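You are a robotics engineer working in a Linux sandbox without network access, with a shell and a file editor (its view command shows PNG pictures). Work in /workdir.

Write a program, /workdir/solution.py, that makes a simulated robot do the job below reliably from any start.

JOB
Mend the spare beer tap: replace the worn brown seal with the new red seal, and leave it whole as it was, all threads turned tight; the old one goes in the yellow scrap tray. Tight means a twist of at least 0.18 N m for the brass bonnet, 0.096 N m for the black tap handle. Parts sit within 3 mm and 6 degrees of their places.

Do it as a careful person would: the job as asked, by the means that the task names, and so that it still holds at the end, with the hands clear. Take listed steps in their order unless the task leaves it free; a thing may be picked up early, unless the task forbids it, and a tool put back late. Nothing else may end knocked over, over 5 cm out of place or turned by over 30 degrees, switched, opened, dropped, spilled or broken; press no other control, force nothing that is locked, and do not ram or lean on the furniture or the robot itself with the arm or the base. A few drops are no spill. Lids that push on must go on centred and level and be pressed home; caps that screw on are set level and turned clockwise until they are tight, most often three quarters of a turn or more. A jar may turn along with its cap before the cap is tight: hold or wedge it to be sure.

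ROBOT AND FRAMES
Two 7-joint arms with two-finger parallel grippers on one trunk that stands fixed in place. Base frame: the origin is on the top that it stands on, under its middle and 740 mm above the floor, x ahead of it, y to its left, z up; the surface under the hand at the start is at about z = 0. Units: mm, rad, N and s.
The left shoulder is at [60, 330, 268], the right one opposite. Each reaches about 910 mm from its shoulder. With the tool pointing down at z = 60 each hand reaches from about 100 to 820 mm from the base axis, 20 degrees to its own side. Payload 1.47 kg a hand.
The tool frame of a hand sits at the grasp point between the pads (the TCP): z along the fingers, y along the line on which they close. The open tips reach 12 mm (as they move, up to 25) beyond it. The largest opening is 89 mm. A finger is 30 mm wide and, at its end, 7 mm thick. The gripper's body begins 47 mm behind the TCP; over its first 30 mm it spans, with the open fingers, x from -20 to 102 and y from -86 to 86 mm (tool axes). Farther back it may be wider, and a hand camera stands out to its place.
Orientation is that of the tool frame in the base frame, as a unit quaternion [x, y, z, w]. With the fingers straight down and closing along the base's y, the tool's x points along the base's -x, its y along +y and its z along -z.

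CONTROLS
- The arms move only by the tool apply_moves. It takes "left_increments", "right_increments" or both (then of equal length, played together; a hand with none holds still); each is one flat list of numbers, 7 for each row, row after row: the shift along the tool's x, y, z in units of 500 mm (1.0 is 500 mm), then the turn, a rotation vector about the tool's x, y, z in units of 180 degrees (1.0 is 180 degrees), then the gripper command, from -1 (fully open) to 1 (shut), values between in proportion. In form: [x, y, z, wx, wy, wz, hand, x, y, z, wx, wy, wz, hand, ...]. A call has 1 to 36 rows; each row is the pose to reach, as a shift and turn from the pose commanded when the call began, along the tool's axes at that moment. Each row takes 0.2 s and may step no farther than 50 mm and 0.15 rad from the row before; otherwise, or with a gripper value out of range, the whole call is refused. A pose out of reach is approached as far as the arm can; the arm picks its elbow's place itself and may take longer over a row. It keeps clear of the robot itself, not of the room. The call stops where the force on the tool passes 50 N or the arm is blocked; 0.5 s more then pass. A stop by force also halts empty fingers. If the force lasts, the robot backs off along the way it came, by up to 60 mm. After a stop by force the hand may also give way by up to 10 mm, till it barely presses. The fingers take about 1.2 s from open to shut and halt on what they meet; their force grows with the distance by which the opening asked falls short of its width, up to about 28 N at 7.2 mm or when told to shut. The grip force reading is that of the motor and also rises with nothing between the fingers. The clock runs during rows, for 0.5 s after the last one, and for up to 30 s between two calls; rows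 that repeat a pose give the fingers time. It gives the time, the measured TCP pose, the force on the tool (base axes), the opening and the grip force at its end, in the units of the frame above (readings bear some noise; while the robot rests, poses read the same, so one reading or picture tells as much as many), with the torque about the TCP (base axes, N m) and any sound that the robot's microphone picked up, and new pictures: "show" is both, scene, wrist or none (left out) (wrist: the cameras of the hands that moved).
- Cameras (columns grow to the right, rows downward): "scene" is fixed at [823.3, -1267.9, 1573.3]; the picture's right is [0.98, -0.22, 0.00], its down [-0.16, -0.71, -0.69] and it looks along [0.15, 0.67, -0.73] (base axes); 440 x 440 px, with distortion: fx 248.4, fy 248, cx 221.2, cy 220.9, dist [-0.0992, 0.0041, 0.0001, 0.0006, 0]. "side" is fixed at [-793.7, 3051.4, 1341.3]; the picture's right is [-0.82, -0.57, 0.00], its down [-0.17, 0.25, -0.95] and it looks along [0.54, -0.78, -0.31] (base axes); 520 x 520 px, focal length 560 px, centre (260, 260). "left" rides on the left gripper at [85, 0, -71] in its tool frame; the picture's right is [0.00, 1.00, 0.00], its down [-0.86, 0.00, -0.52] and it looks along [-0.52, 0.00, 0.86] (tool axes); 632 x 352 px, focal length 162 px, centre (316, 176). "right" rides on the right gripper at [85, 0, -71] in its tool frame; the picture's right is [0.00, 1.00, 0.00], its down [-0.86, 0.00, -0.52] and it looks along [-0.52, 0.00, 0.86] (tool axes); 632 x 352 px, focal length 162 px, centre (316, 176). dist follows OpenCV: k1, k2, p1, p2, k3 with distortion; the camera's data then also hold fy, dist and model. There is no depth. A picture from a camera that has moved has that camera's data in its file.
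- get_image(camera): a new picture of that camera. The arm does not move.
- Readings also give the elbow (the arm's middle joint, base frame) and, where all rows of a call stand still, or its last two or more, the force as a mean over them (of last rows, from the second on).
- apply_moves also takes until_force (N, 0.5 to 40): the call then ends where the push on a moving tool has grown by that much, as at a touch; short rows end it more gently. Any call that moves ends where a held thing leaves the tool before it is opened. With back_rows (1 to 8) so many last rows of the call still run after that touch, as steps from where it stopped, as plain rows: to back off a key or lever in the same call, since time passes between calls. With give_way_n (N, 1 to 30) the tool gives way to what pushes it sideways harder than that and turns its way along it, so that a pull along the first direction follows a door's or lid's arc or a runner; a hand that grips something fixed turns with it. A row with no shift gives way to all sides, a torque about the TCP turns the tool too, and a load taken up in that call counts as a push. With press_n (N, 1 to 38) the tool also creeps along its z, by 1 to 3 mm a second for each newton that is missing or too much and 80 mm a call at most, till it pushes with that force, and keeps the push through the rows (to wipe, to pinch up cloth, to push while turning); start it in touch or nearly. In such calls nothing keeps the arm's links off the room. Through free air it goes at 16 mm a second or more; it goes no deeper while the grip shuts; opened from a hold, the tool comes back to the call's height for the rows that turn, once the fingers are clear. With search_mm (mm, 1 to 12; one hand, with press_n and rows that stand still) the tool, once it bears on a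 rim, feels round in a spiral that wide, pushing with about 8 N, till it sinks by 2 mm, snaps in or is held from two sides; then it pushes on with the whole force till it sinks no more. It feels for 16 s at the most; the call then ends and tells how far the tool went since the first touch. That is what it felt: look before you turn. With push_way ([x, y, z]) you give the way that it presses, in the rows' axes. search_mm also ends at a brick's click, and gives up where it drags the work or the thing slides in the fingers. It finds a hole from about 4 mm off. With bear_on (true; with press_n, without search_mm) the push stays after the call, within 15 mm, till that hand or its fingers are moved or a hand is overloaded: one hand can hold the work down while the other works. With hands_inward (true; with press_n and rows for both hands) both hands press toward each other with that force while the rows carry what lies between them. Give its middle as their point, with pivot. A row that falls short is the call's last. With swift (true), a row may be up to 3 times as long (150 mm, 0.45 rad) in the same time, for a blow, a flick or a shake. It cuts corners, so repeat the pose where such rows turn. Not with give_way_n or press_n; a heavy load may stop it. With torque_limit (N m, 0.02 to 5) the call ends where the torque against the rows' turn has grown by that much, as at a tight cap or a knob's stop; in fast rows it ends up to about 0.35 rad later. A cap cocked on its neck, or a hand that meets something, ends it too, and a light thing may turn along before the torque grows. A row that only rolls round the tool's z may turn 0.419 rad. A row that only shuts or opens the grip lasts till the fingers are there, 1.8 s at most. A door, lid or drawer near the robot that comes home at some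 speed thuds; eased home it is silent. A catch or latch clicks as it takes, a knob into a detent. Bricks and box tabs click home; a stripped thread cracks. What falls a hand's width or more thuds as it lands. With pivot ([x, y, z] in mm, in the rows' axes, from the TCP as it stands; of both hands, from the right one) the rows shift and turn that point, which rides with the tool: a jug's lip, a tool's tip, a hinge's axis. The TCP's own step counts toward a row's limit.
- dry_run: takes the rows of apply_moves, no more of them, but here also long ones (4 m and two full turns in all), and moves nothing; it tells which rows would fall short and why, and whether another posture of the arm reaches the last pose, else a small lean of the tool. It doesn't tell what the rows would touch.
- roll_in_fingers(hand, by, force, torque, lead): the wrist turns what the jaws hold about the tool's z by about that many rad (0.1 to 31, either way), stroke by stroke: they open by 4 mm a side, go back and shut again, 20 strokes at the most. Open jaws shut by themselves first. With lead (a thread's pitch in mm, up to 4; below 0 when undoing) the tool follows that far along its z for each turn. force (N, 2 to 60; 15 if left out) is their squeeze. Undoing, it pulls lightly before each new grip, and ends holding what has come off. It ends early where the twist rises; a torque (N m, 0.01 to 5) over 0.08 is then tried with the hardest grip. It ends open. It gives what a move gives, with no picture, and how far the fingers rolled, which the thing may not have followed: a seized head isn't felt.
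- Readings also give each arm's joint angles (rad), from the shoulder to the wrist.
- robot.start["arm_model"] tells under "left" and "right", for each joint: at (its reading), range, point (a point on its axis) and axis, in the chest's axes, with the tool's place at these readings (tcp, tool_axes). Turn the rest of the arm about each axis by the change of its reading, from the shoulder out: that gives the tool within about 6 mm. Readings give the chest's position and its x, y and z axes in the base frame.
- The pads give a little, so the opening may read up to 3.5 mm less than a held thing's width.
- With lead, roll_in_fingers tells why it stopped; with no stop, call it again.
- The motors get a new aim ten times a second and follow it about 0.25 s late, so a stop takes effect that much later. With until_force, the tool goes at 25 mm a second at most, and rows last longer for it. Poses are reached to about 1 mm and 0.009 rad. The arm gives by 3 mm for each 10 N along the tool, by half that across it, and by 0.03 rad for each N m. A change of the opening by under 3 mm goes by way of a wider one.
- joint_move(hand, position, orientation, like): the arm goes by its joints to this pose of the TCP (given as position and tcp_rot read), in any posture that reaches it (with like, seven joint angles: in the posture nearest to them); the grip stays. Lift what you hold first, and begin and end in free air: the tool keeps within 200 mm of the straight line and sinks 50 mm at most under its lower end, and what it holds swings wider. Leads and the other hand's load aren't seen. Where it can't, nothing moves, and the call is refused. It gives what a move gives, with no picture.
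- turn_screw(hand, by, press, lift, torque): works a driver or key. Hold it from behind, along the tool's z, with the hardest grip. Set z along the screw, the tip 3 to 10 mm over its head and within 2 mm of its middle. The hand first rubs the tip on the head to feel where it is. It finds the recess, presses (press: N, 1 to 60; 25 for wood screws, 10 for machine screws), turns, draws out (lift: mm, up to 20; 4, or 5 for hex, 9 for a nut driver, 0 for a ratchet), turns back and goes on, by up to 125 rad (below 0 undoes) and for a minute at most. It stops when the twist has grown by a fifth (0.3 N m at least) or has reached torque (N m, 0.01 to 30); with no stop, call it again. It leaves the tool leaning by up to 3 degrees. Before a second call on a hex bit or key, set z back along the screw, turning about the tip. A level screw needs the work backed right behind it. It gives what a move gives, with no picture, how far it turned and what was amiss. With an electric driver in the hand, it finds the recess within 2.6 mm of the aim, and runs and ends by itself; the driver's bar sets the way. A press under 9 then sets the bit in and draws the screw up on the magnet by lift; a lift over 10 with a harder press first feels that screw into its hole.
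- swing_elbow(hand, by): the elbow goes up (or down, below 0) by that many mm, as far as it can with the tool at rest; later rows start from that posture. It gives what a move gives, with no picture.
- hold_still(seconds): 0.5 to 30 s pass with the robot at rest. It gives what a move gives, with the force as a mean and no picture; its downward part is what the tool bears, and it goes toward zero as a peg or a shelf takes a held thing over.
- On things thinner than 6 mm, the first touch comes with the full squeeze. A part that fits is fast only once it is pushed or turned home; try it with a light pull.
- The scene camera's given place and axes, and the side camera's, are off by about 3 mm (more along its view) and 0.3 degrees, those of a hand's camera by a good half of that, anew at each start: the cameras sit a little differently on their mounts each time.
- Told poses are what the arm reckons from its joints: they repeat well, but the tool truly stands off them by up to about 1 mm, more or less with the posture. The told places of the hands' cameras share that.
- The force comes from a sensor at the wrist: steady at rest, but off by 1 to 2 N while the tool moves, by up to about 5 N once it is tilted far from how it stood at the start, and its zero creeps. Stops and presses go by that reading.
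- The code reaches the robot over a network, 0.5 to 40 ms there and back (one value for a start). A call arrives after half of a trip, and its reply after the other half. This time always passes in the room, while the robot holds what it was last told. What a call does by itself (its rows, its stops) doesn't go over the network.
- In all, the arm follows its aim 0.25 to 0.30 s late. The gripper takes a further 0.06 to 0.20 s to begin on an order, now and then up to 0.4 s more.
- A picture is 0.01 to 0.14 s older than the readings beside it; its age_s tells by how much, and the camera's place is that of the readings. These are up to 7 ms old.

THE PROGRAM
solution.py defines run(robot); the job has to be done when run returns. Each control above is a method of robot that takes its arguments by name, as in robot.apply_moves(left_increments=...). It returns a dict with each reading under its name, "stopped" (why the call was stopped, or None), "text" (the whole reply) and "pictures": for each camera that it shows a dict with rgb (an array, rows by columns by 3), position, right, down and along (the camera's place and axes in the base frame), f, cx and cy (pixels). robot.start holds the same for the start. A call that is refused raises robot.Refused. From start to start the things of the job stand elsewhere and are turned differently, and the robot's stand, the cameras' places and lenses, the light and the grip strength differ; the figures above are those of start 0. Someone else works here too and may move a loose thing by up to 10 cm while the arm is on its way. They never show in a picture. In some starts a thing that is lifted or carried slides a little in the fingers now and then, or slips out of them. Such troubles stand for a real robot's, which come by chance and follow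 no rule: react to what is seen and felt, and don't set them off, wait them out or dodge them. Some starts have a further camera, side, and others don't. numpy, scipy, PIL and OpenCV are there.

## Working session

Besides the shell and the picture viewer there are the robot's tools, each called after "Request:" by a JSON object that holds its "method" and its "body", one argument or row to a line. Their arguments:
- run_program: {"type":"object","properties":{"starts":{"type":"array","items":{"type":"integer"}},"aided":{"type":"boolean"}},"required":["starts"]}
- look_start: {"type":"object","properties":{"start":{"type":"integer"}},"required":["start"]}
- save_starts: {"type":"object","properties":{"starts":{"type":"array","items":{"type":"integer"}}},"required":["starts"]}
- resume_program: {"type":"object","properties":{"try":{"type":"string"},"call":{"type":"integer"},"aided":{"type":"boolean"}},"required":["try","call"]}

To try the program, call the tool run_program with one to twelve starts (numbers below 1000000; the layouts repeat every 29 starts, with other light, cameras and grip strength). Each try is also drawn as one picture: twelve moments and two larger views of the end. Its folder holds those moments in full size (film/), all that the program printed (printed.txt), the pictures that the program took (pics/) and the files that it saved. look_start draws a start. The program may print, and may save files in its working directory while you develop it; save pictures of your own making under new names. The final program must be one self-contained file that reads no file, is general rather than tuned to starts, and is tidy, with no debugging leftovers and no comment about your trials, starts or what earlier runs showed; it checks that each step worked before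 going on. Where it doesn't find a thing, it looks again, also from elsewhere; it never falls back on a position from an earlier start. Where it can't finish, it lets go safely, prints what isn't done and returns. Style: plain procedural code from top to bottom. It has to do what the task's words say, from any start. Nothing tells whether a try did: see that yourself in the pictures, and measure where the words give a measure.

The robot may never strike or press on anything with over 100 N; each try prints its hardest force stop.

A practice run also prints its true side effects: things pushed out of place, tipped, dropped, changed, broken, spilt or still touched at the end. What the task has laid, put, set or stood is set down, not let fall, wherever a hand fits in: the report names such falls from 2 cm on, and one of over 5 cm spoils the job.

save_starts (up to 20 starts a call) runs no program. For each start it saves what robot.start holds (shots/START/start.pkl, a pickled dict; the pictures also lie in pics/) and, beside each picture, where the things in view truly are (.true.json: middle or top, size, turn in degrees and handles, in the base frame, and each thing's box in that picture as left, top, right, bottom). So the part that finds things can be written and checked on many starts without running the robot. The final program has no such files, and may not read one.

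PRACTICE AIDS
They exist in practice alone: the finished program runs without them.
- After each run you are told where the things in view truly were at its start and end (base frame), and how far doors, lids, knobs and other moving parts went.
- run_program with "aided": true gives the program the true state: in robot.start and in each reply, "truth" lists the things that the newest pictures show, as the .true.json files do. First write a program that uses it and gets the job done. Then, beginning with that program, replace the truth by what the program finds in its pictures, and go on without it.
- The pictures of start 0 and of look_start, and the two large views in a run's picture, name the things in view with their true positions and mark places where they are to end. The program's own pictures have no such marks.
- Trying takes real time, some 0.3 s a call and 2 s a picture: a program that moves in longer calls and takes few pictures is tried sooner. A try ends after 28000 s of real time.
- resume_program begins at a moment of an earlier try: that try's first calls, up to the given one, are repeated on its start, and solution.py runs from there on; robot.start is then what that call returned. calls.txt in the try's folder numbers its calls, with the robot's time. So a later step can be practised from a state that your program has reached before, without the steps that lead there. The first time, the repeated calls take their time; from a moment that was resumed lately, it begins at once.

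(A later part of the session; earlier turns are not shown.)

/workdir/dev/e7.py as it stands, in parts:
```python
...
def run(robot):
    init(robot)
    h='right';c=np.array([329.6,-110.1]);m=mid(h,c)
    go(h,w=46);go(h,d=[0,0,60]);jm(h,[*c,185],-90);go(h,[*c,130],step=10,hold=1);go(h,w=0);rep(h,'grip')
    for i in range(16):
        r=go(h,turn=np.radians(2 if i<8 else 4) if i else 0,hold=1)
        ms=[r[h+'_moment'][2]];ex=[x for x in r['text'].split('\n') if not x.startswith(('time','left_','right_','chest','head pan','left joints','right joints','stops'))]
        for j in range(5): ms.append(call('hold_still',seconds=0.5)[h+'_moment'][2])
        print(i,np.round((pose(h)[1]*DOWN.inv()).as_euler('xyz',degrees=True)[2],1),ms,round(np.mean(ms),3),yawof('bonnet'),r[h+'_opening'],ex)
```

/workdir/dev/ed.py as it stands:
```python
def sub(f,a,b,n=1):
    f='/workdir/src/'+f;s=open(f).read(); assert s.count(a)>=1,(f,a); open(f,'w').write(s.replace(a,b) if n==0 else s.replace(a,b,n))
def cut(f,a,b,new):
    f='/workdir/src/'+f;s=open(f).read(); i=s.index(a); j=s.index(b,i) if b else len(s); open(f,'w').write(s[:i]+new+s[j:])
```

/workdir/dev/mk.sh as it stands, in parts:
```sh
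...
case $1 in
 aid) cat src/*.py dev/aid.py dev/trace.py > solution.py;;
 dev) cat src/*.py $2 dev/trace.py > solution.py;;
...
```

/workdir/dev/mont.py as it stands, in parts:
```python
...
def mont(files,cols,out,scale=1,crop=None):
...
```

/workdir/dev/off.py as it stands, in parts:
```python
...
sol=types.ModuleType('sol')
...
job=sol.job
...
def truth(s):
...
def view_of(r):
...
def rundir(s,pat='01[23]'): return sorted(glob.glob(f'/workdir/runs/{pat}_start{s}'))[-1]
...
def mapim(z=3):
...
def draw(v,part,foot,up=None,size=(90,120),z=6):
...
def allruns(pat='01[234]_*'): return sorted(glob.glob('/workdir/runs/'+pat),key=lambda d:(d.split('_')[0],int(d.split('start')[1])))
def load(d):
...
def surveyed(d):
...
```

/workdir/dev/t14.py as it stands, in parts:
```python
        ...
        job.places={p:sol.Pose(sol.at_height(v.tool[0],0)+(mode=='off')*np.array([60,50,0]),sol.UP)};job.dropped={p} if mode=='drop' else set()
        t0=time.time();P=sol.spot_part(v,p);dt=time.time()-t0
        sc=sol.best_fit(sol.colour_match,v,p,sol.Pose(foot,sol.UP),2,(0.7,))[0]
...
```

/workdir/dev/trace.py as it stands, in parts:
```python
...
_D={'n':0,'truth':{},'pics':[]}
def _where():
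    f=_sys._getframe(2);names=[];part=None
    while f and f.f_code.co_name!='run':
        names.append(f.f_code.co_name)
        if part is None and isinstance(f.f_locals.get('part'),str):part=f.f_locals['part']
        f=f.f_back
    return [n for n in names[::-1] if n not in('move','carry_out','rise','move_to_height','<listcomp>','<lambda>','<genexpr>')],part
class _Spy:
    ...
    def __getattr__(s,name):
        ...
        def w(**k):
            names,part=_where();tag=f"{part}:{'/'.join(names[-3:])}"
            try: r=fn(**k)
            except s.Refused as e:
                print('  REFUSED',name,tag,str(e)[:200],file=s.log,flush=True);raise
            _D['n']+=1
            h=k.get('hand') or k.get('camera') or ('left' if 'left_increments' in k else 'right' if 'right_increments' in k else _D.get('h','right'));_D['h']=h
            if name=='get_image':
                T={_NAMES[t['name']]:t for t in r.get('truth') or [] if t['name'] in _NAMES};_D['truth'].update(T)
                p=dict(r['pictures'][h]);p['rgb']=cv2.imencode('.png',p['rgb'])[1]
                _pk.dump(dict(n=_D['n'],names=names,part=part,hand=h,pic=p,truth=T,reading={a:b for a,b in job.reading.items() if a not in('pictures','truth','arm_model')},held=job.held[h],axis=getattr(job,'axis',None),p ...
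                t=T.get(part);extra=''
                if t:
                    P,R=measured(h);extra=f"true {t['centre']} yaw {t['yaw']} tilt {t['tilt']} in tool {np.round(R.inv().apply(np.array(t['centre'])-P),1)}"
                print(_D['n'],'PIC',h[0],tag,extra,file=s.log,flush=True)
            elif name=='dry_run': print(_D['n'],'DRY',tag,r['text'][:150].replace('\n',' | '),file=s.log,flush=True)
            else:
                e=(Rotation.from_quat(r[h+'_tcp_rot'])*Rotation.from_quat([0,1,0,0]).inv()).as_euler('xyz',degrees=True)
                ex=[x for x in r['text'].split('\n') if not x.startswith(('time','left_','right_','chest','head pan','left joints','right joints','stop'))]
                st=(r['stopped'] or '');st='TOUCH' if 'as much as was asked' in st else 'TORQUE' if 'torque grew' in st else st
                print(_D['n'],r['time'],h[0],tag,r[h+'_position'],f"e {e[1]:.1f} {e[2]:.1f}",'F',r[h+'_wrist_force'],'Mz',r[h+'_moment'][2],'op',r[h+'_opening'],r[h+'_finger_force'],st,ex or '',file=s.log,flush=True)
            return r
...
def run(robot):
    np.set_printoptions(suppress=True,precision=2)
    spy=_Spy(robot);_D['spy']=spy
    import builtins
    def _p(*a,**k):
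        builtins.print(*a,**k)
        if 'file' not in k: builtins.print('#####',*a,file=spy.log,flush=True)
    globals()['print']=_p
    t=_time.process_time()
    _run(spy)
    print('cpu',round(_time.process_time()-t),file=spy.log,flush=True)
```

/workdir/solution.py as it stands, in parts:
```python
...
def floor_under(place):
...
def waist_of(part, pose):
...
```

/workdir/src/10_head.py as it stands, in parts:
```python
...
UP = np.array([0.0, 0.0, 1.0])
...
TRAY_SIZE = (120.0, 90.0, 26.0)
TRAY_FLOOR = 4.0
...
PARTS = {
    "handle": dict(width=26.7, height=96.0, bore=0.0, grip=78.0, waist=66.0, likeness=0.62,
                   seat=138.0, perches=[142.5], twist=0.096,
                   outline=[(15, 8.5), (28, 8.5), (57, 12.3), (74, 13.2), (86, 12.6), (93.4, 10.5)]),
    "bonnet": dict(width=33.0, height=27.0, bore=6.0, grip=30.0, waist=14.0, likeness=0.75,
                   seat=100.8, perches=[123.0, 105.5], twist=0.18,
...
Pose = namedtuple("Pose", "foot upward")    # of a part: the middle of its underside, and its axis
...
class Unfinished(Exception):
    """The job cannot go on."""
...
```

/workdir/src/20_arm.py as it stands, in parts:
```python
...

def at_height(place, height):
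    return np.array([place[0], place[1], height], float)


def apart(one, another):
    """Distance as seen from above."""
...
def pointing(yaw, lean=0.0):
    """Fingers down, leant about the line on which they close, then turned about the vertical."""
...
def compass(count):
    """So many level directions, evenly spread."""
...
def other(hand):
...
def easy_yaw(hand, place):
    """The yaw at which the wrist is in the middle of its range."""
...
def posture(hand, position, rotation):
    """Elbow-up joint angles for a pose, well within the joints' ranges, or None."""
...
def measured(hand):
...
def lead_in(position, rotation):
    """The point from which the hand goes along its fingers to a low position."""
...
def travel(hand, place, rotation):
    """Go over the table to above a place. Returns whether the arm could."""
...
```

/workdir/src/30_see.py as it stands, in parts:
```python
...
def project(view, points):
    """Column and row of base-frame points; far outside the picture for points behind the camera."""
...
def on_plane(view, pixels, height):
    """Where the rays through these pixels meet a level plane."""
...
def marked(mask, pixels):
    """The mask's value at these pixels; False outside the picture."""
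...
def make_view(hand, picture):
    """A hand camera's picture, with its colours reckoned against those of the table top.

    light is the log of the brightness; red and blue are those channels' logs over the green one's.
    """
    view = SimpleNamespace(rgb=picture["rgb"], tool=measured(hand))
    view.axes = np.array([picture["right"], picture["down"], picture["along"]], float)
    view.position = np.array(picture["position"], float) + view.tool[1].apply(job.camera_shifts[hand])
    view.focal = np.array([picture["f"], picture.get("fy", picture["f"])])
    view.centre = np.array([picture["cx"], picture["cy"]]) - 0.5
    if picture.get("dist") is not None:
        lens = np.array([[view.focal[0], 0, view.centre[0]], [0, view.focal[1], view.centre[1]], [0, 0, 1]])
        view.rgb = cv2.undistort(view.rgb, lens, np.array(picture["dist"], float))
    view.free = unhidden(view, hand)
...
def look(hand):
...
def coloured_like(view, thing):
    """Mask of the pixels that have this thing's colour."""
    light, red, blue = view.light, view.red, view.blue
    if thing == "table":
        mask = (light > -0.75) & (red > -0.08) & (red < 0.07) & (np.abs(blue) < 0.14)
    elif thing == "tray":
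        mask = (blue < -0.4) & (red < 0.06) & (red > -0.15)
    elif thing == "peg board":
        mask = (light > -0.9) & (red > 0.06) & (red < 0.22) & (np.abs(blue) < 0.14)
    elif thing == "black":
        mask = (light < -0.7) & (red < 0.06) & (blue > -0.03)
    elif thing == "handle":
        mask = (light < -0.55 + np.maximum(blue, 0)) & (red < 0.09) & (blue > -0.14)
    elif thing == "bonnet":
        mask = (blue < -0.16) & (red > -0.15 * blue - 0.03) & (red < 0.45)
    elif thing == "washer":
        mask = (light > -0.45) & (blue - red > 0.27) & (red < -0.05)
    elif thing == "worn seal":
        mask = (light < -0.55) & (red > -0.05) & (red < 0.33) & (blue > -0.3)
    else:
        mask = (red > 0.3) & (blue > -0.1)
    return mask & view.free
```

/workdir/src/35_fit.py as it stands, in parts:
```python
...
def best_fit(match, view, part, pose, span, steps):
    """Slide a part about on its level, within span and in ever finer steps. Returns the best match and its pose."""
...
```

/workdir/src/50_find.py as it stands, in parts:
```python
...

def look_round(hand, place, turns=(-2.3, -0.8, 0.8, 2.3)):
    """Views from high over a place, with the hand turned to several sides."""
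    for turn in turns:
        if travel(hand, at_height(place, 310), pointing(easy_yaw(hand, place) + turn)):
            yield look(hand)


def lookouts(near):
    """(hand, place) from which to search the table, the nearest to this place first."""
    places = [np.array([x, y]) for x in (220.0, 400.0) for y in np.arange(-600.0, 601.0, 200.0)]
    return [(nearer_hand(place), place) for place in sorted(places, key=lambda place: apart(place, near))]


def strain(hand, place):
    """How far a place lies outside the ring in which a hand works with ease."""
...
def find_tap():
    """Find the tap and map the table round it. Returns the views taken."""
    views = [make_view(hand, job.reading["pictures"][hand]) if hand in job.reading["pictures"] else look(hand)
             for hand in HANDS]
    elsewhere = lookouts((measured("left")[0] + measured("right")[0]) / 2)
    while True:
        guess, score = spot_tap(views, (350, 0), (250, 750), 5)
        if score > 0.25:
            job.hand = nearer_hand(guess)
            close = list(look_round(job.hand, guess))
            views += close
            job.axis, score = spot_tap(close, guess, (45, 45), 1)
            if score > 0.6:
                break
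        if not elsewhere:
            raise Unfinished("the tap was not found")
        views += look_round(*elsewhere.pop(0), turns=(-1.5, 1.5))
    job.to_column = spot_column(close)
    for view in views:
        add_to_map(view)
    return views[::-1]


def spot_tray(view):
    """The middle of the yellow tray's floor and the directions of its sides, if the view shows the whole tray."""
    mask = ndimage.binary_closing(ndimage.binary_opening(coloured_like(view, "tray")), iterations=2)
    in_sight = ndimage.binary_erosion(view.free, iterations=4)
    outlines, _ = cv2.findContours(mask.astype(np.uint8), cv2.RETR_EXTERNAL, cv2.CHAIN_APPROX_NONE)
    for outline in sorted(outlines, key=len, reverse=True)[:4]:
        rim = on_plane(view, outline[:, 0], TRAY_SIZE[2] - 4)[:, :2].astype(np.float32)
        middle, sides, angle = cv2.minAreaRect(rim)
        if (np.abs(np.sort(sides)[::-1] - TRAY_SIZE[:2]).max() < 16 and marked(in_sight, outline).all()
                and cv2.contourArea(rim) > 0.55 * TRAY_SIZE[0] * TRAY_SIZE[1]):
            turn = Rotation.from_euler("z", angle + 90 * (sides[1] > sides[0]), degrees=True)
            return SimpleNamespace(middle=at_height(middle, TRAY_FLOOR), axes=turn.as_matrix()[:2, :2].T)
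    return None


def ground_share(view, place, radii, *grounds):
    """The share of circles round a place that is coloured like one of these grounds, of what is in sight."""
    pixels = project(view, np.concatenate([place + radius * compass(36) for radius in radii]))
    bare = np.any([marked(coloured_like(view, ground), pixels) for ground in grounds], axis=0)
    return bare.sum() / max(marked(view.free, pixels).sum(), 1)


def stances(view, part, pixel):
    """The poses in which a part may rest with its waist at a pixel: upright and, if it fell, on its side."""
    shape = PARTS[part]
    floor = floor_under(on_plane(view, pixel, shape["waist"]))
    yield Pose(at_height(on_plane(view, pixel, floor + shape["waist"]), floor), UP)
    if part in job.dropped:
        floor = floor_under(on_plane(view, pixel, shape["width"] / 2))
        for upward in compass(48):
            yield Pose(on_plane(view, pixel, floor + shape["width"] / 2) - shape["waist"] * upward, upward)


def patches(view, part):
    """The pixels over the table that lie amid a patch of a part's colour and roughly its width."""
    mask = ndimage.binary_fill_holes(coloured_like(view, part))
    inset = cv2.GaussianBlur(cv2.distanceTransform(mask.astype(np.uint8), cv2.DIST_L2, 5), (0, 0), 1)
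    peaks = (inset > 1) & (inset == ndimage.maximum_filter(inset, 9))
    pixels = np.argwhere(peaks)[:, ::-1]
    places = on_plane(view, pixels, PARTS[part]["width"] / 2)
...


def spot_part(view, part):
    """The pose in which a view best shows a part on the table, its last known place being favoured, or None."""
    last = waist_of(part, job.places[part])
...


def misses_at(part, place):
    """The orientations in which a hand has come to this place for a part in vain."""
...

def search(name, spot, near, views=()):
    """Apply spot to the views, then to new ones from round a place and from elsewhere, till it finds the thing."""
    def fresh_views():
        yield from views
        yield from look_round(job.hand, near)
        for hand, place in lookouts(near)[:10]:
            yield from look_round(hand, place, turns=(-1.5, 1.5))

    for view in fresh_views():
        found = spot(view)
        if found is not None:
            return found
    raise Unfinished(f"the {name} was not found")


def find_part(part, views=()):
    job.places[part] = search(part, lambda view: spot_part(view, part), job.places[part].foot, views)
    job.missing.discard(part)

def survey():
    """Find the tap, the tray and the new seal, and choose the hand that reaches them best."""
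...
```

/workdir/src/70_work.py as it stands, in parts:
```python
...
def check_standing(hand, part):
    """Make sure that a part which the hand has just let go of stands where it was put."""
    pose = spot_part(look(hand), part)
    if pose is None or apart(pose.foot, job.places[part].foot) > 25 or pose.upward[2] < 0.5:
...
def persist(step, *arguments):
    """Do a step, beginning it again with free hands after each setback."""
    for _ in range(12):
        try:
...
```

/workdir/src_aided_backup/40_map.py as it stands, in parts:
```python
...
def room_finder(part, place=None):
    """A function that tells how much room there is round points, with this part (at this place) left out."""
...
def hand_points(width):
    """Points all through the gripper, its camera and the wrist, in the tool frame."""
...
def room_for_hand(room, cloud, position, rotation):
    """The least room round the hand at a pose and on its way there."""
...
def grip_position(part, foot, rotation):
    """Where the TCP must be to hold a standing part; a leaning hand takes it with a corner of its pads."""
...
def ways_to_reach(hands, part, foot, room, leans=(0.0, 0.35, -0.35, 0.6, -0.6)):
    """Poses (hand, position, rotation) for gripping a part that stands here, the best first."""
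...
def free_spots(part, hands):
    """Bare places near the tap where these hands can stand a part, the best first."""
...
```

View /workdir/view/fp0.png

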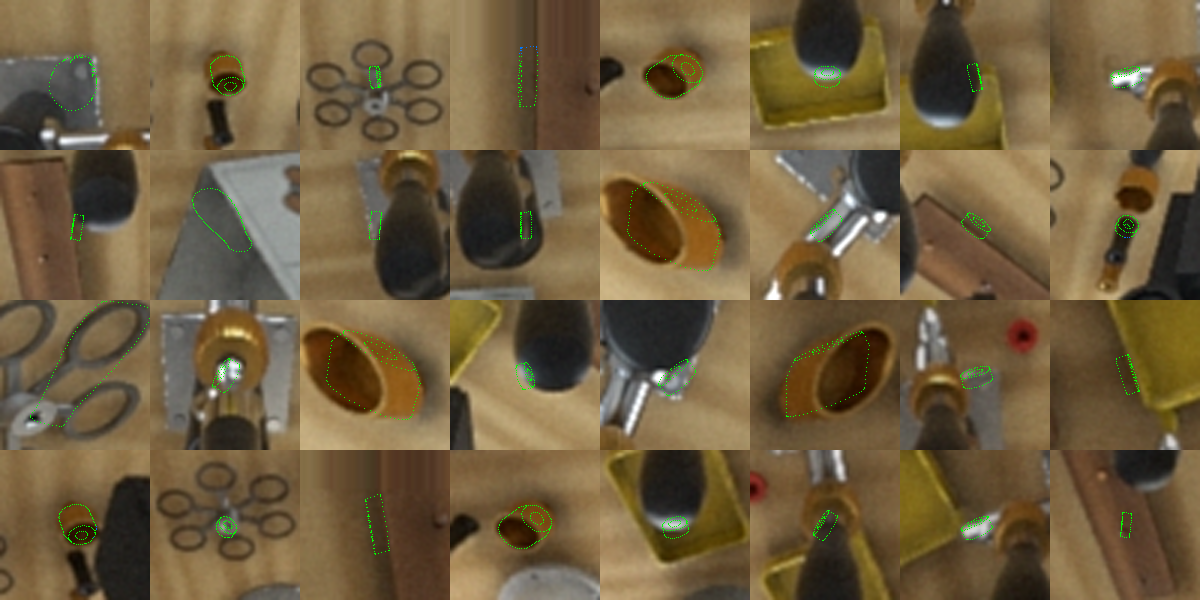

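```bash
cd /workdir/dev && python3 - <<'E'
from ed import *
f='50_find.py'
cut(f,"def stances(","def patches",'''def stances(view, part, pixel, room=None):
    """The poses in which a part may rest with its waist at a pixel: upright and, if it fell, on its side.

    With room, those are left out that lie in or behind something that was there before.
    """
    shape = PARTS[part]
    choices = [(shape["waist"], [UP])] + [(shape["width"] / 2, compass(48))] * (part in job.dropped)
    for height, upwards in choices:
        floor = floor_under(on_plane(view, pixel, height))
        waist = on_plane(view, pixel, floor + height)
        sight = np.linspace(on_plane(view, pixel, floor + max(height, 10)), view.position, 80)
        if room is None or room(np.r_[sight, [at_height(waist, floor + 10)]]).min() > 2:
            yield from (Pose(waist - shape["waist"] * upward, upward) for upward in upwards)


''')
cut(f,"def spot_part(","def misses_at",'''def spot_part(views, part):
    """The pose in which the views best show a part on the table, or None. Its last known place is favoured."""
    last, room = waist_of(part, job.places[part]), room_finder(part)
    found = []
    for view in views:
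        choices = [stances(view, part, pixel, None if part == "new seal" else room) for pixel in patches(view, part)]
        if part not in job.missing and marked(view.free, project(view, last)):
            choices.append(stances(view, part, project(view, last)))
        for poses in choices:
            fits = [best_fit(colour_match, view, part, pose, 12, (2, 0.7)) for pose in poses]
            score, pose = max(fits, key=first, default=(0, None))
            if score < PARTS[part]["likeness"]:
                continue
            place = at_height(waist_of(part, pose), 0)
            if len(misses_at(part, place)) < 3 and ground_share(view, place, (30, 45), "table", "tray") > 0.2:
                merit = score - 0.1 * np.log1p(apart(place, last) / 50)
                found.append((merit, view, [pose for share, pose in fits if share > score - 0.1]))
    if not found:
        return None
    _, view, poses = max(found, key=first)
    return max((best_fit(edge_match, view, part, pose, 3.5, (0.5, 0.1)) for pose in poses), key=first)[1]


''')
cut(f,"def spot_tray(","def ground_share",'''def spot_tray(views):
    """The middle of the yellow tray's floor and the directions of its sides, if a view shows the whole tray."""
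    found = [(16, None)]
    for view in views:
        mask = ndimage.binary_closing(ndimage.binary_opening(coloured_like(view, "tray")), iterations=2)
        in_sight = ndimage.binary_erosion(view.free, iterations=4)
        for outline in cv2.findContours(mask.astype(np.uint8), cv2.RETR_EXTERNAL, cv2.CHAIN_APPROX_NONE)[0]:
            rim = on_plane(view, outline[:, 0], TRAY_SIZE[2] - 4)[:, :2].astype(np.float32)
            if cv2.contourArea(rim) > 0.55 * TRAY_SIZE[0] * TRAY_SIZE[1] and marked(in_sight, outline).all():
                middle, sides, angle = cv2.minAreaRect(rim)
                turn = Rotation.from_euler("z", angle + 90 * (sides[1] > sides[0]), degrees=True)
                tray = SimpleNamespace(middle=at_height(middle, TRAY_FLOOR), axes=turn.as_matrix()[:2, :2].T)
                found.append((np.abs(np.sort(sides)[::-1] - TRAY_SIZE[:2]).max(), tray))
    return min(found, key=first)[1]


''')
cut(f,"def search(","def survey",'''def search(name, spot, near, views=()):
    """Apply spot to the views, then to new ones from over a place and from elsewhere, till it finds the thing."""
    found = spot(views)
    for hand, place in [(job.hand, near), *lookouts(near)[:10]]:
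        if found is None:
            found = spot(look_round(hand, place))
    if found is None:
        raise Unfinished(f"the {name} was not found")
    return found


def find_part(part, views=()):
    job.places[part] = search(part, lambda views: spot_part(views, part), job.places[part].foot, views)
    job.missing.discard(part)


''')
cut(f,"def look_round(","def lookouts",'''def look_round(hand, place):
    """Views from high over a place, with the hand turned to several sides."""
    return [look(hand) for turn in (-2.3, -0.8, 0.8, 2.3)
            if travel(hand, at_height(place, 310), pointing(easy_yaw(hand, place) + turn))]


''')
sub(f,"list(look_round(job.hand, guess))","look_round(job.hand, guess)")
sub(f,"look_round(*elsewhere.pop(0), turns=(-1.5, 1.5))","look_round(*elsewhere.pop(0))")
sub('70_work.py',"spot_part(look(hand), part)","spot_part([look(hand)], part)",0)
sub('20_arm.py','''def at_height(''','''def first(items):
    return items[0]


def at_height(''')
E
sed -i 's/job.tray=next.*/job.tray=sol.spot_tray(V)/' off.py
sed -i 's/sol.spot_part(v,p)/sol.spot_part([v],p)/' t14.py
cat > t15.py <<'E'
from off import *
from collections import defaultdict
ims=[];N=defaultdict(lambda:[0,0,0]);maps=[]
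for d in allruns()[int(sys.argv[1])::4]:
    s,R,V=surveyed(d);T=truth(s);maps.append(mapim(2))
    for r in R:
        if r['reading'][r['hand']+'_position'][2]<245: continue
        v=view_of(r)
        for p in('handle','bonnet','washer','worn seal'):
            job.places={k:sol.Pose(x,sol.UP) for k,x in r['places'].items()};job.places[p]=sol.Pose(sol.at_height(job.axis,0),sol.UP);job.dropped={p};job.missing={p}
            P=sol.spot_part([v],p);t=r['truth'].get(p);there=t is not None and t['centre'][2]<60
            if P is not None and not(there and sol.apart(sol.waist_of(p,P),t['centre'])<15):
                w=sol.waist_of(p,P)
                print(s,r['n'],p,'FP',np.round(w),P.upward[2],sol.best_fit(sol.colour_match,v,p,P,3,(0.7,))[0].round(2));N[p][2]+=1
                ims.append(draw(v,p,*P,size=(50,50),z=3))
            elif there:
                N[p][P is None]+=1
                if P is not None and P.upward[2]<.5: print(s,r['n'],p,'lying')
print(dict(N));mont(ims[:24],8,f'/workdir/view/fp{sys.argv[1]}.png');mont(maps[:6],3,f'/workdir/view/map{sys.argv[1]}.png')
E
time (python3 t15.py 0 > /tmp/o1 & python3 t15.py 2 > /tmp/o2; wait); cat /tmp/o1; tail -1 /tmp/o2; python3 mont.py ../view/a.png 1 1 - ../view/map0.png ../view/fp0.png
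```

```text
0 3 handle FP [ 358. -149.   71.] 1.0 0.64
0 5 washer FP [380. 222.  11.] 0.0 0.83
0 7 worn seal FP [ 239. -118.   11.] 0.0 0.69
0 13 washer FP [ 434. -140.   16.] 0.0 0.84
0 13 worn seal FP [ 252. -127.   11.] 0.0 0.52
0 343 handle FP [332. 280.  13.] 0.0 0.65
0 343 washer FP [352. -81.  16.] 0.0 0.73
0 372 washer FP [ 435. -137.   16.] 0.0 0.8
4 3 washer FP [302.  17.  16.] 0.0 0.76
4 3 worn seal FP [209. -31.  11.] 0.0 0.88
4 5 worn seal FP [ 246. -117.   11.] 0.0 0.8
4 7 worn seal FP [ 245. -207.   11.] 0.0 0.78
4 9 worn seal FP [215. -32.  11.] 0.0 0.7
4 13 worn seal FP [ 247. -119.   11.] 0.0 0.77
4 196 worn seal FP [131. 318.  11.] 0.0 0.87
4 200 washer lying
4 200 worn seal FP [196. -33.  11.] 0.0 0.86
8 3 worn seal FP [ 248. -123.   11.] 0.0 0.85
8 5 worn seal FP [66. -9. 11.] 0.0 0.8
8 7 worn seal FP [ 58. -13.  11.] 0.0 0.82
8 9 washer FP [329. 418.  11.] 0.0 0.84
8 9 worn seal FP [ 244. -111.   11.] 0.0 0.85
8 13 worn seal FP [ 60. -16.  11.] 0.0 0.86
8 206 worn seal FP [248.  -9.  11.] 0.0 0.81
8 208 worn seal FP [ 248. -120.   11.] 0.0 0.72
8 210 worn seal FP [248. -10.  11.] 0.0 0.81
8 212 bonnet lying
8 212 worn seal FP [248. -73.  11.] 0.0 0.84
8 214 bonnet lying
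8 214 worn seal FP [248. -69.  11.] 0.0 0.78
8 218 worn seal FP [ 57. -10.  11.] 0.0 0.69
12 3 washer FP [ 422. -441.   16.] 0.0 0.7
12 3 worn seal FP [ 293. -567.   11.] 0.0 0.82
12 5 worn seal FP [ 293. -501.   11.] 0.0 0.66
12 7 washer FP [ 428. -443.    9.] 1.0 0.7
12 7 worn seal FP [ 296. -510.   11.] 0.0 0.67
12 9 worn seal FP [ 292. -647.   11.] 0.0 0.89
12 13 worn seal FP [ 469. -267.   11.] 0.0 0.76
12 418 handle FP [423. -29.  13.] 0.0 0.66
12 418 washer FP [ 433. -385.   16.] 0.0 0.77
16 5 worn seal FP [443.  50.  11.] 0.0 0.75
16 7 washer FP [382. 423.  11.] 0.0 0.81
16 7 worn seal FP [ 62. -21.  11.] 0.0 0.84
16 9 worn seal FP [446.  92.  11.] 0.0 0.86
16 13 handle FP [425. 475.  13.] 0.0 0.65
16 13 washer FP [434. 117.  16.] 0.0 0.83
16 13 worn seal FP [297. -15.  11.] 0.0 0.82
16 220 worn seal FP [442.  94.  11.] 0.0 0.88
16 314 washer FP [311. 365.  11.] 0.0 0.9
16 316 washer FP [50. 96.  4.] 1.0 0.71
16 318 washer FP [ 328. -189.   11.] 0.0 0.82
16 318 worn seal FP [445. 100.  11.] 0.0 0.93
20 3 washer FP [350. -44.  16.] 0.0 0.81
20 5 worn seal FP [ 294. -190.   11.] 0.0 0.74
20 7 worn seal FP [ 292. -254.   11.] 0.0 0.74
20 9 washer FP [353.  20.  16.] 0.0 0.67
20 9 worn seal FP [ 291. -190.   11.] 0.0 0.74
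20 13 handle FP [428. 323.  13.] 0.0 0.55
20 13 worn seal FP [ 297. -136.   11.] 0.0 0.74
20 394 handle FP [335. 322.  13.] 0.0 0.53
20 394 worn seal lying
20 417 handle FP [427. 321.  13.] 0.0 0.55
20 417 worn seal lying
25 3 worn seal FP [247. -97.  11.] 0.0 0.83
25 5 worn seal FP [ 247. -138.   11.] 0.0 0.75
25 7 handle FP [304. 116.  71.] 1.0 0.64
25 9 washer FP [304. 121.  16.] 0.0 0.73
25 9 worn seal FP [ 241. -144.   11.] 0.0 0.85
25 13 worn seal FP [246. -84.  11.] 0.0 0.77
{'handle': [16, 4, 8], 'washer': [7, 1, 17], 'worn seal': [15, 0, 39], 'bonnet': [14, 6, 0]}
{'handle': [10, 4, 10], 'washer': [9, 0, 20], 'worn seal': [14, 1, 30], 'bonnet': [13, 1, 0]}
real	2m54.561s
user	5m9.181s
sys	0m0.504s
```

View /workdir/view/a.png

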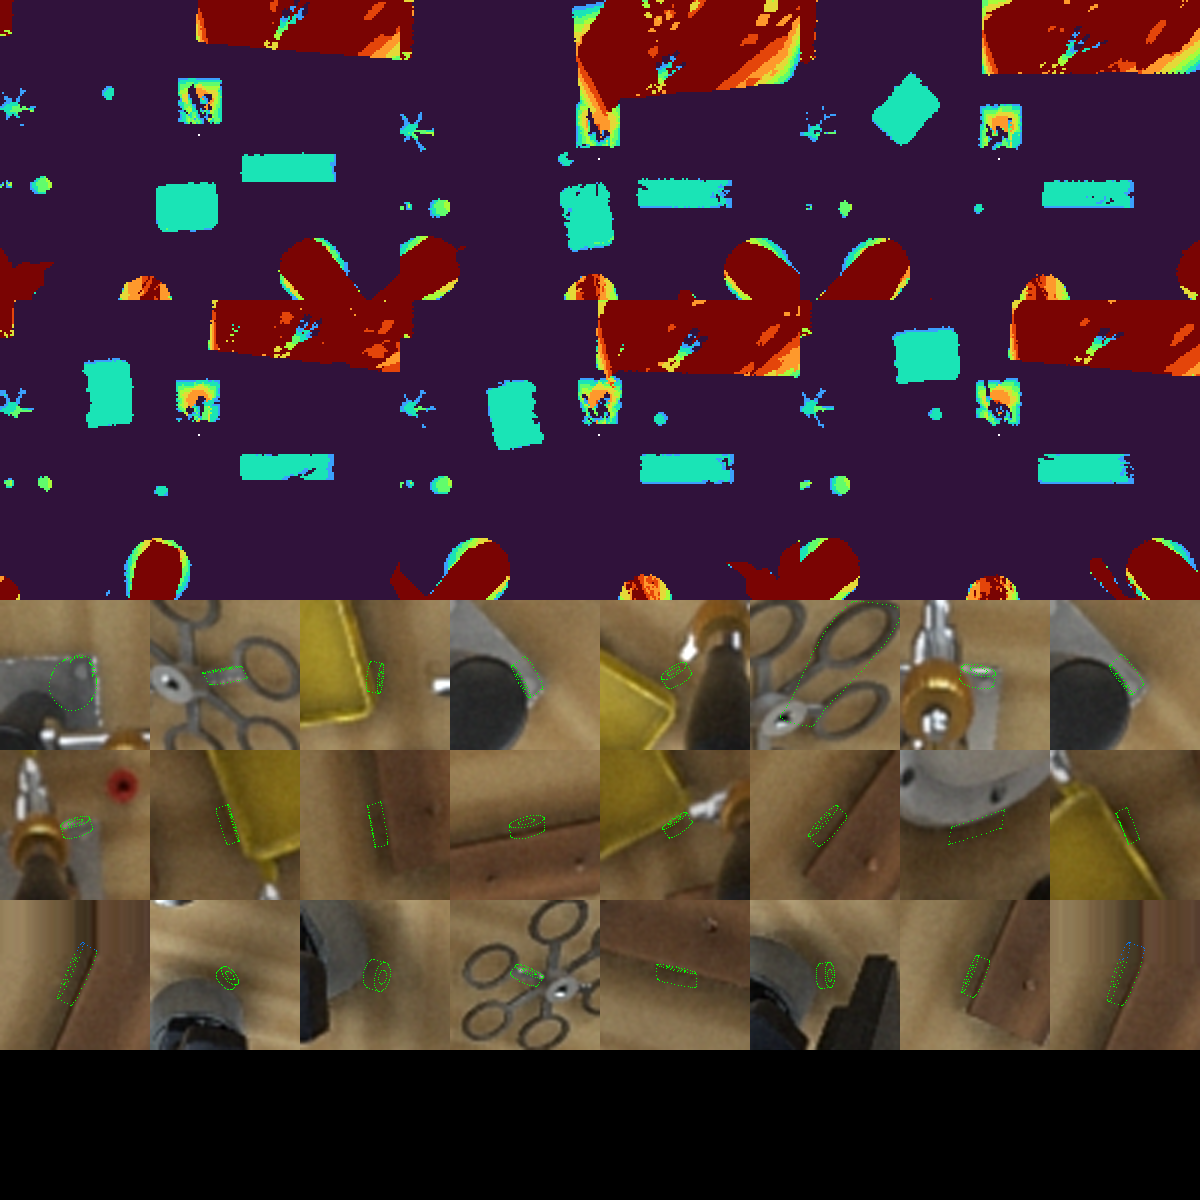

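```bash
cd /workdir/dev && python3 - <<'E'
from ed import *
f='30_see.py'
cut(f,'    elif thing == "washer":','    else:\n        mask = (red > 0.3)','''    elif thing == "washer":
        mask = (light > -0.45) & (blue - red > 0.27) & (red < -0.05)
        mask &= ndimage.binary_dilation(mask & (light > 0.08), iterations=6)
    elif thing == "worn seal":
        mask = (light < -0.55) & (red > -0.05) & (red < 0.33) & (blue > -0.3)
        mask &= ndimage.binary_dilation(mask & (red > 0) & (blue + red > 0.11), iterations=4)
''')
sub(f,'''    """Mask of the pixels that have this thing's colour."""
''','''    """Mask of the pixels that have this thing's colour."""
    if thing in view.masks:
        return view.masks[thing]
''')
sub(f,"    return mask & view.free","    return view.masks.setdefault(thing, mask & view.free)")
sub(f,'tool=measured(hand))','tool=measured(hand), masks={})')
E
time (python3 t15.py 0 > /tmp/o1 & (python3 t14.py drop > /tmp/o2); wait); cat /tmp/o1 /tmp/o2
```

```text
0 3 handle FP [ 358. -149.   71.] 1.0 0.64
0 3 washer FP [ 354. -140.   16.] 0.0 0.75
0 5 washer FP [429. -76.  16.] 0.0 0.8
0 7 washer FP [357. -76.  16.] 0.0 0.76
0 9 washer FP [355. -72.  16.] 0.0 0.81
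0 13 washer FP [352. -77.  16.] 0.0 0.81
0 343 handle FP [332. 280.  13.] 0.0 0.65
0 343 washer FP [352. -80.  16.] 0.0 0.84
0 372 washer FP [352. -79.  16.] 0.0 0.82
0 386 washer FP [353. -78.  16.] 0.0 0.78
4 3 washer FP [389.  20.  16.] 0.0 0.86
4 5 worn seal FP [ 245. -111.   11.] 0.0 0.84
4 7 washer FP [331. -56.  16.] 0.0 0.67
4 7 worn seal FP [ 245. -155.   11.] 0.0 0.68
4 13 washer FP [302. -38.  16.] 0.0 0.67
4 13 worn seal FP [ 246. -108.   11.] 0.0 0.77
4 196 washer FP [298.  11.  16.] 0.0 0.68
4 198 washer FP [305. -51.  16.] 0.0 0.86
4 200 washer lying
4 346 washer FP [306.  24.  16.] 0.0 0.77
4 375 washer FP [300. -44.  16.] 0.0 0.74
8 3 washer FP [384.  55.   9.] 1.0 0.86
8 5 washer FP [378.  59.   9.] 1.0 0.99
8 7 washer FP [301. 102.  16.] 0.0 0.64
8 9 washer FP [345.  44.  16.] 0.0 0.74
8 13 washer FP [375. 126.   9.] 1.0 1.0
8 13 worn seal FP [ 243. -117.   11.] 0.0 0.5
8 206 washer FP [383.  55.   9.] 1.0 0.9
8 208 washer FP [383.  56.   9.] 1.0 0.81
8 210 washer FP [382.  55.   9.] 1.0 0.82
8 210 worn seal FP [248. -10.  11.] 0.0 0.76
8 212 bonnet lying
8 212 washer FP [330.  51.  16.] 0.0 0.88
8 212 worn seal FP [248. -11.  11.] 0.0 0.77
8 214 bonnet lying
8 214 washer FP [383.  55.   9.] 1.0 0.82
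8 216 washer FP [377. 127.   9.] 1.0 0.99
8 218 washer FP [306. 123.   9.] 1.0 0.78
12 3 washer FP [ 350. -433.   16.] 0.0 0.82
12 5 washer FP [ 379. -449.   16.] 0.0 0.94
12 7 washer FP [ 355. -395.   16.] 0.0 0.8
12 7 worn seal FP [ 289. -574.   11.] 0.0 0.78
12 13 washer FP [ 353. -439.   16.] 0.0 0.59
12 13 worn seal FP [ 292. -549.   11.] 0.0 0.66
12 196 washer FP [ 355. -389.   16.] 0.0 0.89
12 375 washer FP [ 349. -377.   16.] 0.0 0.88
12 404 washer FP [ 385. -453.   16.] 0.0 0.65
12 418 handle FP [423. -29.  13.] 0.0 0.66
12 418 washer FP [ 415. -451.   16.] 0.0 0.84
16 3 washer FP [349.  63.  16.] 0.0 0.85
16 5 washer FP [424.  46.  16.] 0.0 0.94
16 7 washer FP [432. 124.   9.] 1.0 0.95
16 7 worn seal FP [ 291. -151.   11.] 0.0 0.72
16 9 worn seal FP [ 295. -123.   11.] 0.0 0.85
16 13 handle FP [425. 475.  13.] 0.0 0.65
16 13 washer FP [374.  49.  16.] 0.0 0.82
16 220 washer FP [352.  99.  16.] 0.0 0.88
16 314 washer FP [413.  47.  16.] 0.0 0.83
16 316 washer FP [431. 124.   9.] 1.0 0.97
16 318 washer FP [ 304. -111.   11.] 0.0 0.75
20 3 washer FP [349.  20.  16.] 0.0 0.92
20 5 washer FP [382. -51.  16.] 0.0 0.8
20 7 washer FP [432.  24.   9.] 1.0 0.98
20 13 handle FP [428. 323.  13.] 0.0 0.55
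20 13 washer FP [399. -54.  16.] 0.0 0.9
20 220 washer FP [429.  25.   9.] 1.0 0.99
20 220 worn seal FP [233. 364.  11.] 0.0 0.86
20 359 washer FP [355.   1.  16.] 0.0 0.78
20 394 handle FP [335. 322.  13.] 0.0 0.53
20 394 washer FP [397. -54.  16.] 0.0 0.88
20 394 worn seal lying
20 417 handle FP [427. 321.  13.] 0.0 0.55
20 417 washer FP [432. -47.  16.] 0.0 0.73
20 417 worn seal lying
25 3 washer FP [355.  44.  16.] 0.0 0.78
25 5 washer FP [355.  54.  16.] 0.0 0.88
25 5 worn seal FP [ 247. -138.   11.] 0.0 0.75
25 7 handle FP [304. 116.  71.] 1.0 0.64
25 7 washer FP [305.  96.   9.] 1.0 0.88
25 9 washer FP [304. 121.  16.] 0.0 0.85
25 13 worn seal FP [246. -95.  11.] 0.0 0.83
25 180 washer FP [311. 123.   9.] 1.0 0.76
{'handle': [16, 4, 8], 'washer': [3, 0, 56], 'bonnet': [14, 6, 0], 'worn seal': [16, 0, 13]}
0 246 washer pick_up 39 sc 0.4 e nan None 0.98
4 62 handle set_down 128 sc 0.79 e 0.3 [0. 0. 1.] 0.86
4 336 handle pick_up 127 sc 0.76 e 0.5 [0. 0. 1.] 0.88
6 254 washer pick_up 39 sc 0.32 e nan None 1.0
9 238 washer pick_up 39 sc 0.64 e 2.5 [ 0.61 -0.79  0.  ] 1.0
12 278 washer pick_up 38 sc 0.65 e 5.1 [ 0.79 -0.61  0.  ] 1.0
12 363 handle pick_up 138 sc 0.75 e 0.4 [0. 0. 1.] 0.85
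12 365 handle pick_up 127 sc 0.78 e 0.4 [0. 0. 1.] 0.85
13 238 washer pick_up 38 sc 0.85 e 2.7 [ 0.61 -0.79  0.  ] 1.0
18 262 washer pick_up 39 sc 0.67 e 3.1 [0.71 0.71 0.  ] 1.0
21 62 handle set_down 129 sc 0.8 e 0.2 [0. 0. 1.] 0.86
26 62 handle set_down 129 sc 0.76 e 1.2 [0. 0. 1.] 0.86
handle 61 score pct [0.75 0.76 0.81 0.89] err [0.66 1.62 2.4 ] t 2.11
bonnet 67 score pct [0.83 0.84 0.99 1.  ] err [0.82 1.45 1.62] t 0.91
washer 64 score pct [0.32 0.46 0.86 1.  ] err [0.69 1.31 5.08] t 1.05
worn seal 22 score pct [0.98 0.98 1.   1.  ] err [0.81 1.39 1.59] t 0.47
new seal 43 score pct [0.99 1.   1.   1.  ] err [0.58 1.39 1.62] t 0.4
real	2m24.172s
user	4m6.140s
sys	0m0.582s
```

```bash
cd /workdir/dev && python3 - <<'E'
from ed import *
sub('30_see.py','''        mask &= ndimage.binary_dilation(mask & (light > 0.08), iterations=6)
''','')
sub('30_see.py','mask = (light > -0.45) & (blue - red','mask = (light > -0.55) & (blue - red')
cut('50_find.py',"            score, pose = max(fits, key=first, default","    if not found:",'''            if not fits:
                continue
            score, pose = max(fits, key=first)
            place = at_height(waist_of(part, pose), 0)
            trust = score - 0.08 * len(misses_at(part, place))
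            ground = ground_share(view, place, (28, 40), "table", "tray")
            if trust > PARTS[part]["likeness"] and ground > 0.2:
                merit = trust + 0.2 * ground - 0.1 * np.log1p(apart(place, last) / 50)
                found.append((merit, view, [pose for share, pose in fits if share > score - 0.1]))
''')
sub('50_find.py','''    return max((best_fit(edge_match, view, part, pose, 3.5, (0.5, 0.1)) for pose in poses), key=first)[1]''',
'''    fits = [best_fit(edge_match, view, part, pose, 3.5, (0.5, 0.1)) for pose in poses]
    return max(fits, key=lambda fit: fit[0] * (1 + 0.08 * fit[1].upward[2]))[1]''')
sub('70_work.py','range(12)','range(16)')
s=open('trace.py').read()
s=s.replace("held=job.held[h]","held=job.load and job.load.part").replace("places=_pk.loads(_pk.dumps(job.places))","places={k:v.foot for k,v in job.places.items()},ups={k:v.upward for k,v in job.places.items()},tray=getattr(job,'tray',None) and vars(job.tray)")
s=s.replace("'carry_out',","'carry','persist','check_outcome',").replace("    return [n for n in names[::-1]","    if part is None and job.load: part=job.load.part\n    return [n for n in names[::-1]")
s=s.replace("    t=_time.process_time()\n","""    t=_time.process_time()
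    _sp=spot_part
    def _spot(views,part):
        P=_sp(views,part);t=_D['truth'].get(part)
        print('   SPOT',part,None if P is None else (P.foot+P.upward*PARTS[part]['height']/2,P.upward),'true',t and (t['centre'],t['tilt']),file=spy.log,flush=True);return P
    globals()['spot_part']=_spot
""")
s=s.replace("    print('cpu',","    print('shifts',job.camera_shifts,'axis',job.axis,file=spy.log)\n    print('cpu',")
open('trace.py','w').write(s)
E
cat > t16.py <<'E'
from off import *
for d in allruns():
    s,R,V=surveyed(d)
    job.places['new seal']=sol.Pose(sol.at_height(job.axis,0),sol.UP);job.missing={'new seal'};job.places['new seal']=P=sol.spot_part(V,'new seal')
    places=[job.axis]*3+[job.tray.middle,P.foot];job.hand=h=min(sol.HANDS,key=lambda hand:sum(sol.strain(hand,p) for p in places))
    job.on_tap=set();out=[];t0=time.time()
    def desc(w,part):
        if w is None: return 'NONE'
        room=sol.room_finder(part);return f"{w[0][0]} lean {-np.arcsin(w[2].as_matrix()[2,0]):.2f} room {sol.room_for_hand(room,sol.hand_points(sol.PARTS[part]['width']+13),w[1],w[2]):.0f}"
    def firstway(W): return next((w for w in W if sol.posture(w[0],sol.at_height(sol.lead_in(*w[1:]),290),w[2]) is not None),None)
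    for p in('handle','bonnet','washer'):
        sp=next(sol.free_spots(p,{h}));job.places[p]=sol.Pose(sp,sol.UP);out.append((sp[:2]-job.axis).round().astype(int).tolist())
    tp=sol.Pose(job.tray.middle,sol.UP)
    out.append('tray '+desc(firstway(sol.ways_to_reach('worn seal',tp.foot,[h],[0.],lambda R:sol.grip_position('worn seal',tp,R))),'worn seal'))
    out.append('seal '+desc(firstway(sol.ways_to_reach('new seal',P.foot,[h,sol.other(h)],sol.LEANS,lambda R:sol.grip_position('new seal',P,R))),'new seal'))
    print(s,h,*out,round(time.time()-t0,1))
E
python3 t16.py
```

```text
0 left [20, -140] [-40, 180] [160, 120] tray l lean 0.00 room 21 seal l lean 0.00 room 61 0.7
1 left [20, -140] [-100, 120] [20, 120] tray l lean 0.00 room 20 seal l lean 0.00 room 48 0.7
2 left [40, -140] [80, 220] [220, 120] tray l lean 0.00 room 21 seal l lean 0.00 room 25 0.7
3 left [20, -140] [240, 120] [40, -300] tray l lean 0.00 room 22 seal l lean 0.00 room 25 0.6
4 right [20, -140] [60, 160] [180, 180] tray r lean 0.00 room 17 seal r lean 0.00 room 6 0.7
5 left [20, -140] [-40, 140] [0, 260] tray l lean 0.00 room 22 seal l lean 0.00 room 19 0.7
6 left [200, 160] [80, 240] [20, -120] tray l lean 0.00 room 21 seal l lean 0.00 room 36 0.7
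7 left [20, -140] [-40, 140] [0, 280] tray l lean 0.00 room 21 seal r lean 0.00 room 7 0.9
8 left [20, -140] [40, -280] [20, 100] tray l lean 0.00 room 21 seal r lean 0.00 room 30 0.9
9 left [20, -140] [160, 140] [100, 280] tray l lean 0.00 room 22 seal l lean 0.00 room 25 0.7
10 right [160, 120] [20, -140] [40, 240] tray r lean 0.00 room 20 seal l lean -0.80 room 9 2.7
11 left [20, -140] [-60, 120] [0, 240] tray l lean 0.00 room 20 seal l lean 0.00 room 27 0.7
12 right [20, -140] [240, 100] [20, -280] tray r lean 0.00 room 21 seal r lean 0.35 room 14 1.3
13 left [20, -140] [180, 180] [100, 280] tray l lean 0.00 room 21 seal l lean 0.00 room 38 0.6
14 right [40, 160] [20, -120] [-160, -140] tray r lean 0.00 room 21 seal r lean 0.00 room 25 1.1
15 left [160, 120] [40, 220] [20, -140] tray l lean 0.00 room 6 seal l lean 0.00 room 26 0.6
16 left [220, 140] [-160, -60] [20, -200] tray l lean 0.00 room 21 seal l lean 0.00 room 28 0.7
17 left [40, 140] [180, 100] [-40, 260] tray l lean 0.00 room 21 seal NONE 3.2
18 left [20, -140] [40, 140] [160, 160] tray l lean 0.00 room 20 seal l lean 0.00 room 32 0.7
19 right [20, -140] [180, 160] [100, 280] tray r lean 0.00 room 21 seal r lean 0.00 room 47 0.6
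20 left [20, -140] [-100, 120] [-20, 220] tray l lean 0.00 room 21 seal l lean 0.00 room 27 0.6
21 left [200, 100] [-140, 100] [20, -120] tray l lean 0.00 room 21 seal l lean 0.00 room 10 0.6
22 left [40, -140] [220, 160] [-60, 80] tray l lean 0.00 room 21 seal l lean 0.00 room 25 0.6
23 left [20, -140] [-20, 180] [-80, 100] tray l lean 0.00 room 22 seal l lean 0.00 room 18 0.7
25 right [140, 160] [20, -160] [20, -260] tray r lean 0.00 room 21 seal l lean 0.35 room 10 1.6
26 right [180, 140] [100, 280] [20, -100] tray r lean 0.00 room 21 seal r lean 0.00 room 31 0.6
```

```bash
cd /workdir/dev && cat > t17.py <<'E'
from off import *
ims=[]
for s in map(int,sys.argv[1:]):
    s,R,V=surveyed(rundir(s,'01[234]'))
    job.places['new seal']=sol.Pose(sol.at_height(job.axis,0),sol.UP);job.missing={'new seal'};job.places['new seal']=P=sol.spot_part(V,'new seal');job.on_tap=set()
    print(s,job.axis,P.foot,job.tray.middle);room=sol.room_finder('new seal');cl=sol.hand_points(35)
    print('yaw  ',' '.join(f'{y:5d}' for y in range(0,360,15)))
    for lean in sorted(sol.LEANS):
        row=[]
        for y in range(0,360,15):
            Q=sol.pointing(np.radians(y),lean);p=sol.grip_position('new seal',P,Q);sp=sol.room_for_hand(room,cl,p,Q)
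            f=''.join((h[0].upper() if sol.posture(h,sol.at_height(sol.lead_in(p,Q),290),Q) is not None else h[0]) if sol.posture(h,p,Q) is not None else ' ' for h in sol.HANDS)
            row.append(f'{sp:3.0f}{f}' if sp>-4 else '  .  ')
        print(f'{lean:5.2f}',' '.join(row))
    ims+=[V[1].rgb,mapim(2)]
mont(ims,2,'/workdir/view/a.png')
E
python3 t17.py 10 17
```

```text
10 [330.  40.] [319.53 -12.5    0.  ] [308.94 122.54   4.  ]
yaw       0    15    30    45    60    75    90   105   120   135   150   165   180   195   210   225   240   255   270   285   300   315   330   345
-1.20   .     .     .     .     .     .     .     .     .     .     .     .    -2    -2    -2    -2 L  -2 L  -2 l  -2    -2    -2    -2    -2R    .  
-0.98   .     .     .     .     .     .     .     .     .     .     .     .    -2     .     2 L  -2 L  -2 L  -2 L  -2    -2    -2R   -2R    .     .  
-0.80   .     .     .     .     .     .     .     .     .     .     .     .     .     .    -1 L   8 L  11 L   6 L  -2R   -2R   -2R   -4R    .     .  
-0.60   .     .     .     .     .     .     .     .     .     .     .     .     .     .     .     .     .     .     .     .     .     .     .     .  
-0.35   .     .     .     .     .     .     .     .     .     .     .     .     .     .     .     .     .     .     .     .     .     .     .     .  
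 0.00   .     .     .     .     .    -2RL   .     .     .     .     .     .     .     .     .     .     .     .     .     .     .     .     .     .  
 0.35   .     .     .     .     2 L  -2 L   2RL   4RL   .     .     .     .     .     .     .     .     .     .     .     .     .     .     .     .  
 0.60   .     .     .    -2 L  -2rL  -2RL  -2RL   4RL  -2RL   .     .     .     .     .     .     .     .     .     .     .     .     .     .     .  
17 [ 330. -210.] [ 296.97 -225.59    0.  ] [144.36 -76.49   4.  ]
yaw       0    15    30    45    60    75    90   105   120   135   150   165   180   195   210   225   240   255   270   285   300   315   330   345
-1.20   .     .     .     .     .     .     .    -3     2    -2    -2    -1 L   .     .     .     .    -3    -2    -2    -2    -2     .     .     .  
-0.98   .     .     .     .     .     .     .     .     .    -2 L  -2 L  -1 L   .     .     .     .     .    -2     1    -3     .     .     .     .  
-0.80   .     .     .     .     .     .     .     .     .     .     .     .     .     .     .     .     .     .     .     .     .     .     .     .  
-0.60   .     .     .     .     .     .     .     .     .     .     .     .     .     .     .     .     .     .     .     .     .     .     .     .  
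-0.35   .     .     .     .     .     .     .     .     .     .     .     .     .     .     .     .     .     .     .     .     .     .     .     .  
 0.00   .     .     .     .     .     .     .     .     .     .     .     .     .     .     .     .     .     .     .     .     .     .     .     .  
 0.35   .     .     .     .     .     .     .     .     .     .     .     .     .     .     .     .     .     .     .     .     .     .     .     .  
 0.60   .     .     .     .     .     .    -3R    .     .     .     .     .     .     .     .     .     .     .     .     .     .     .    -3RL   .  
```

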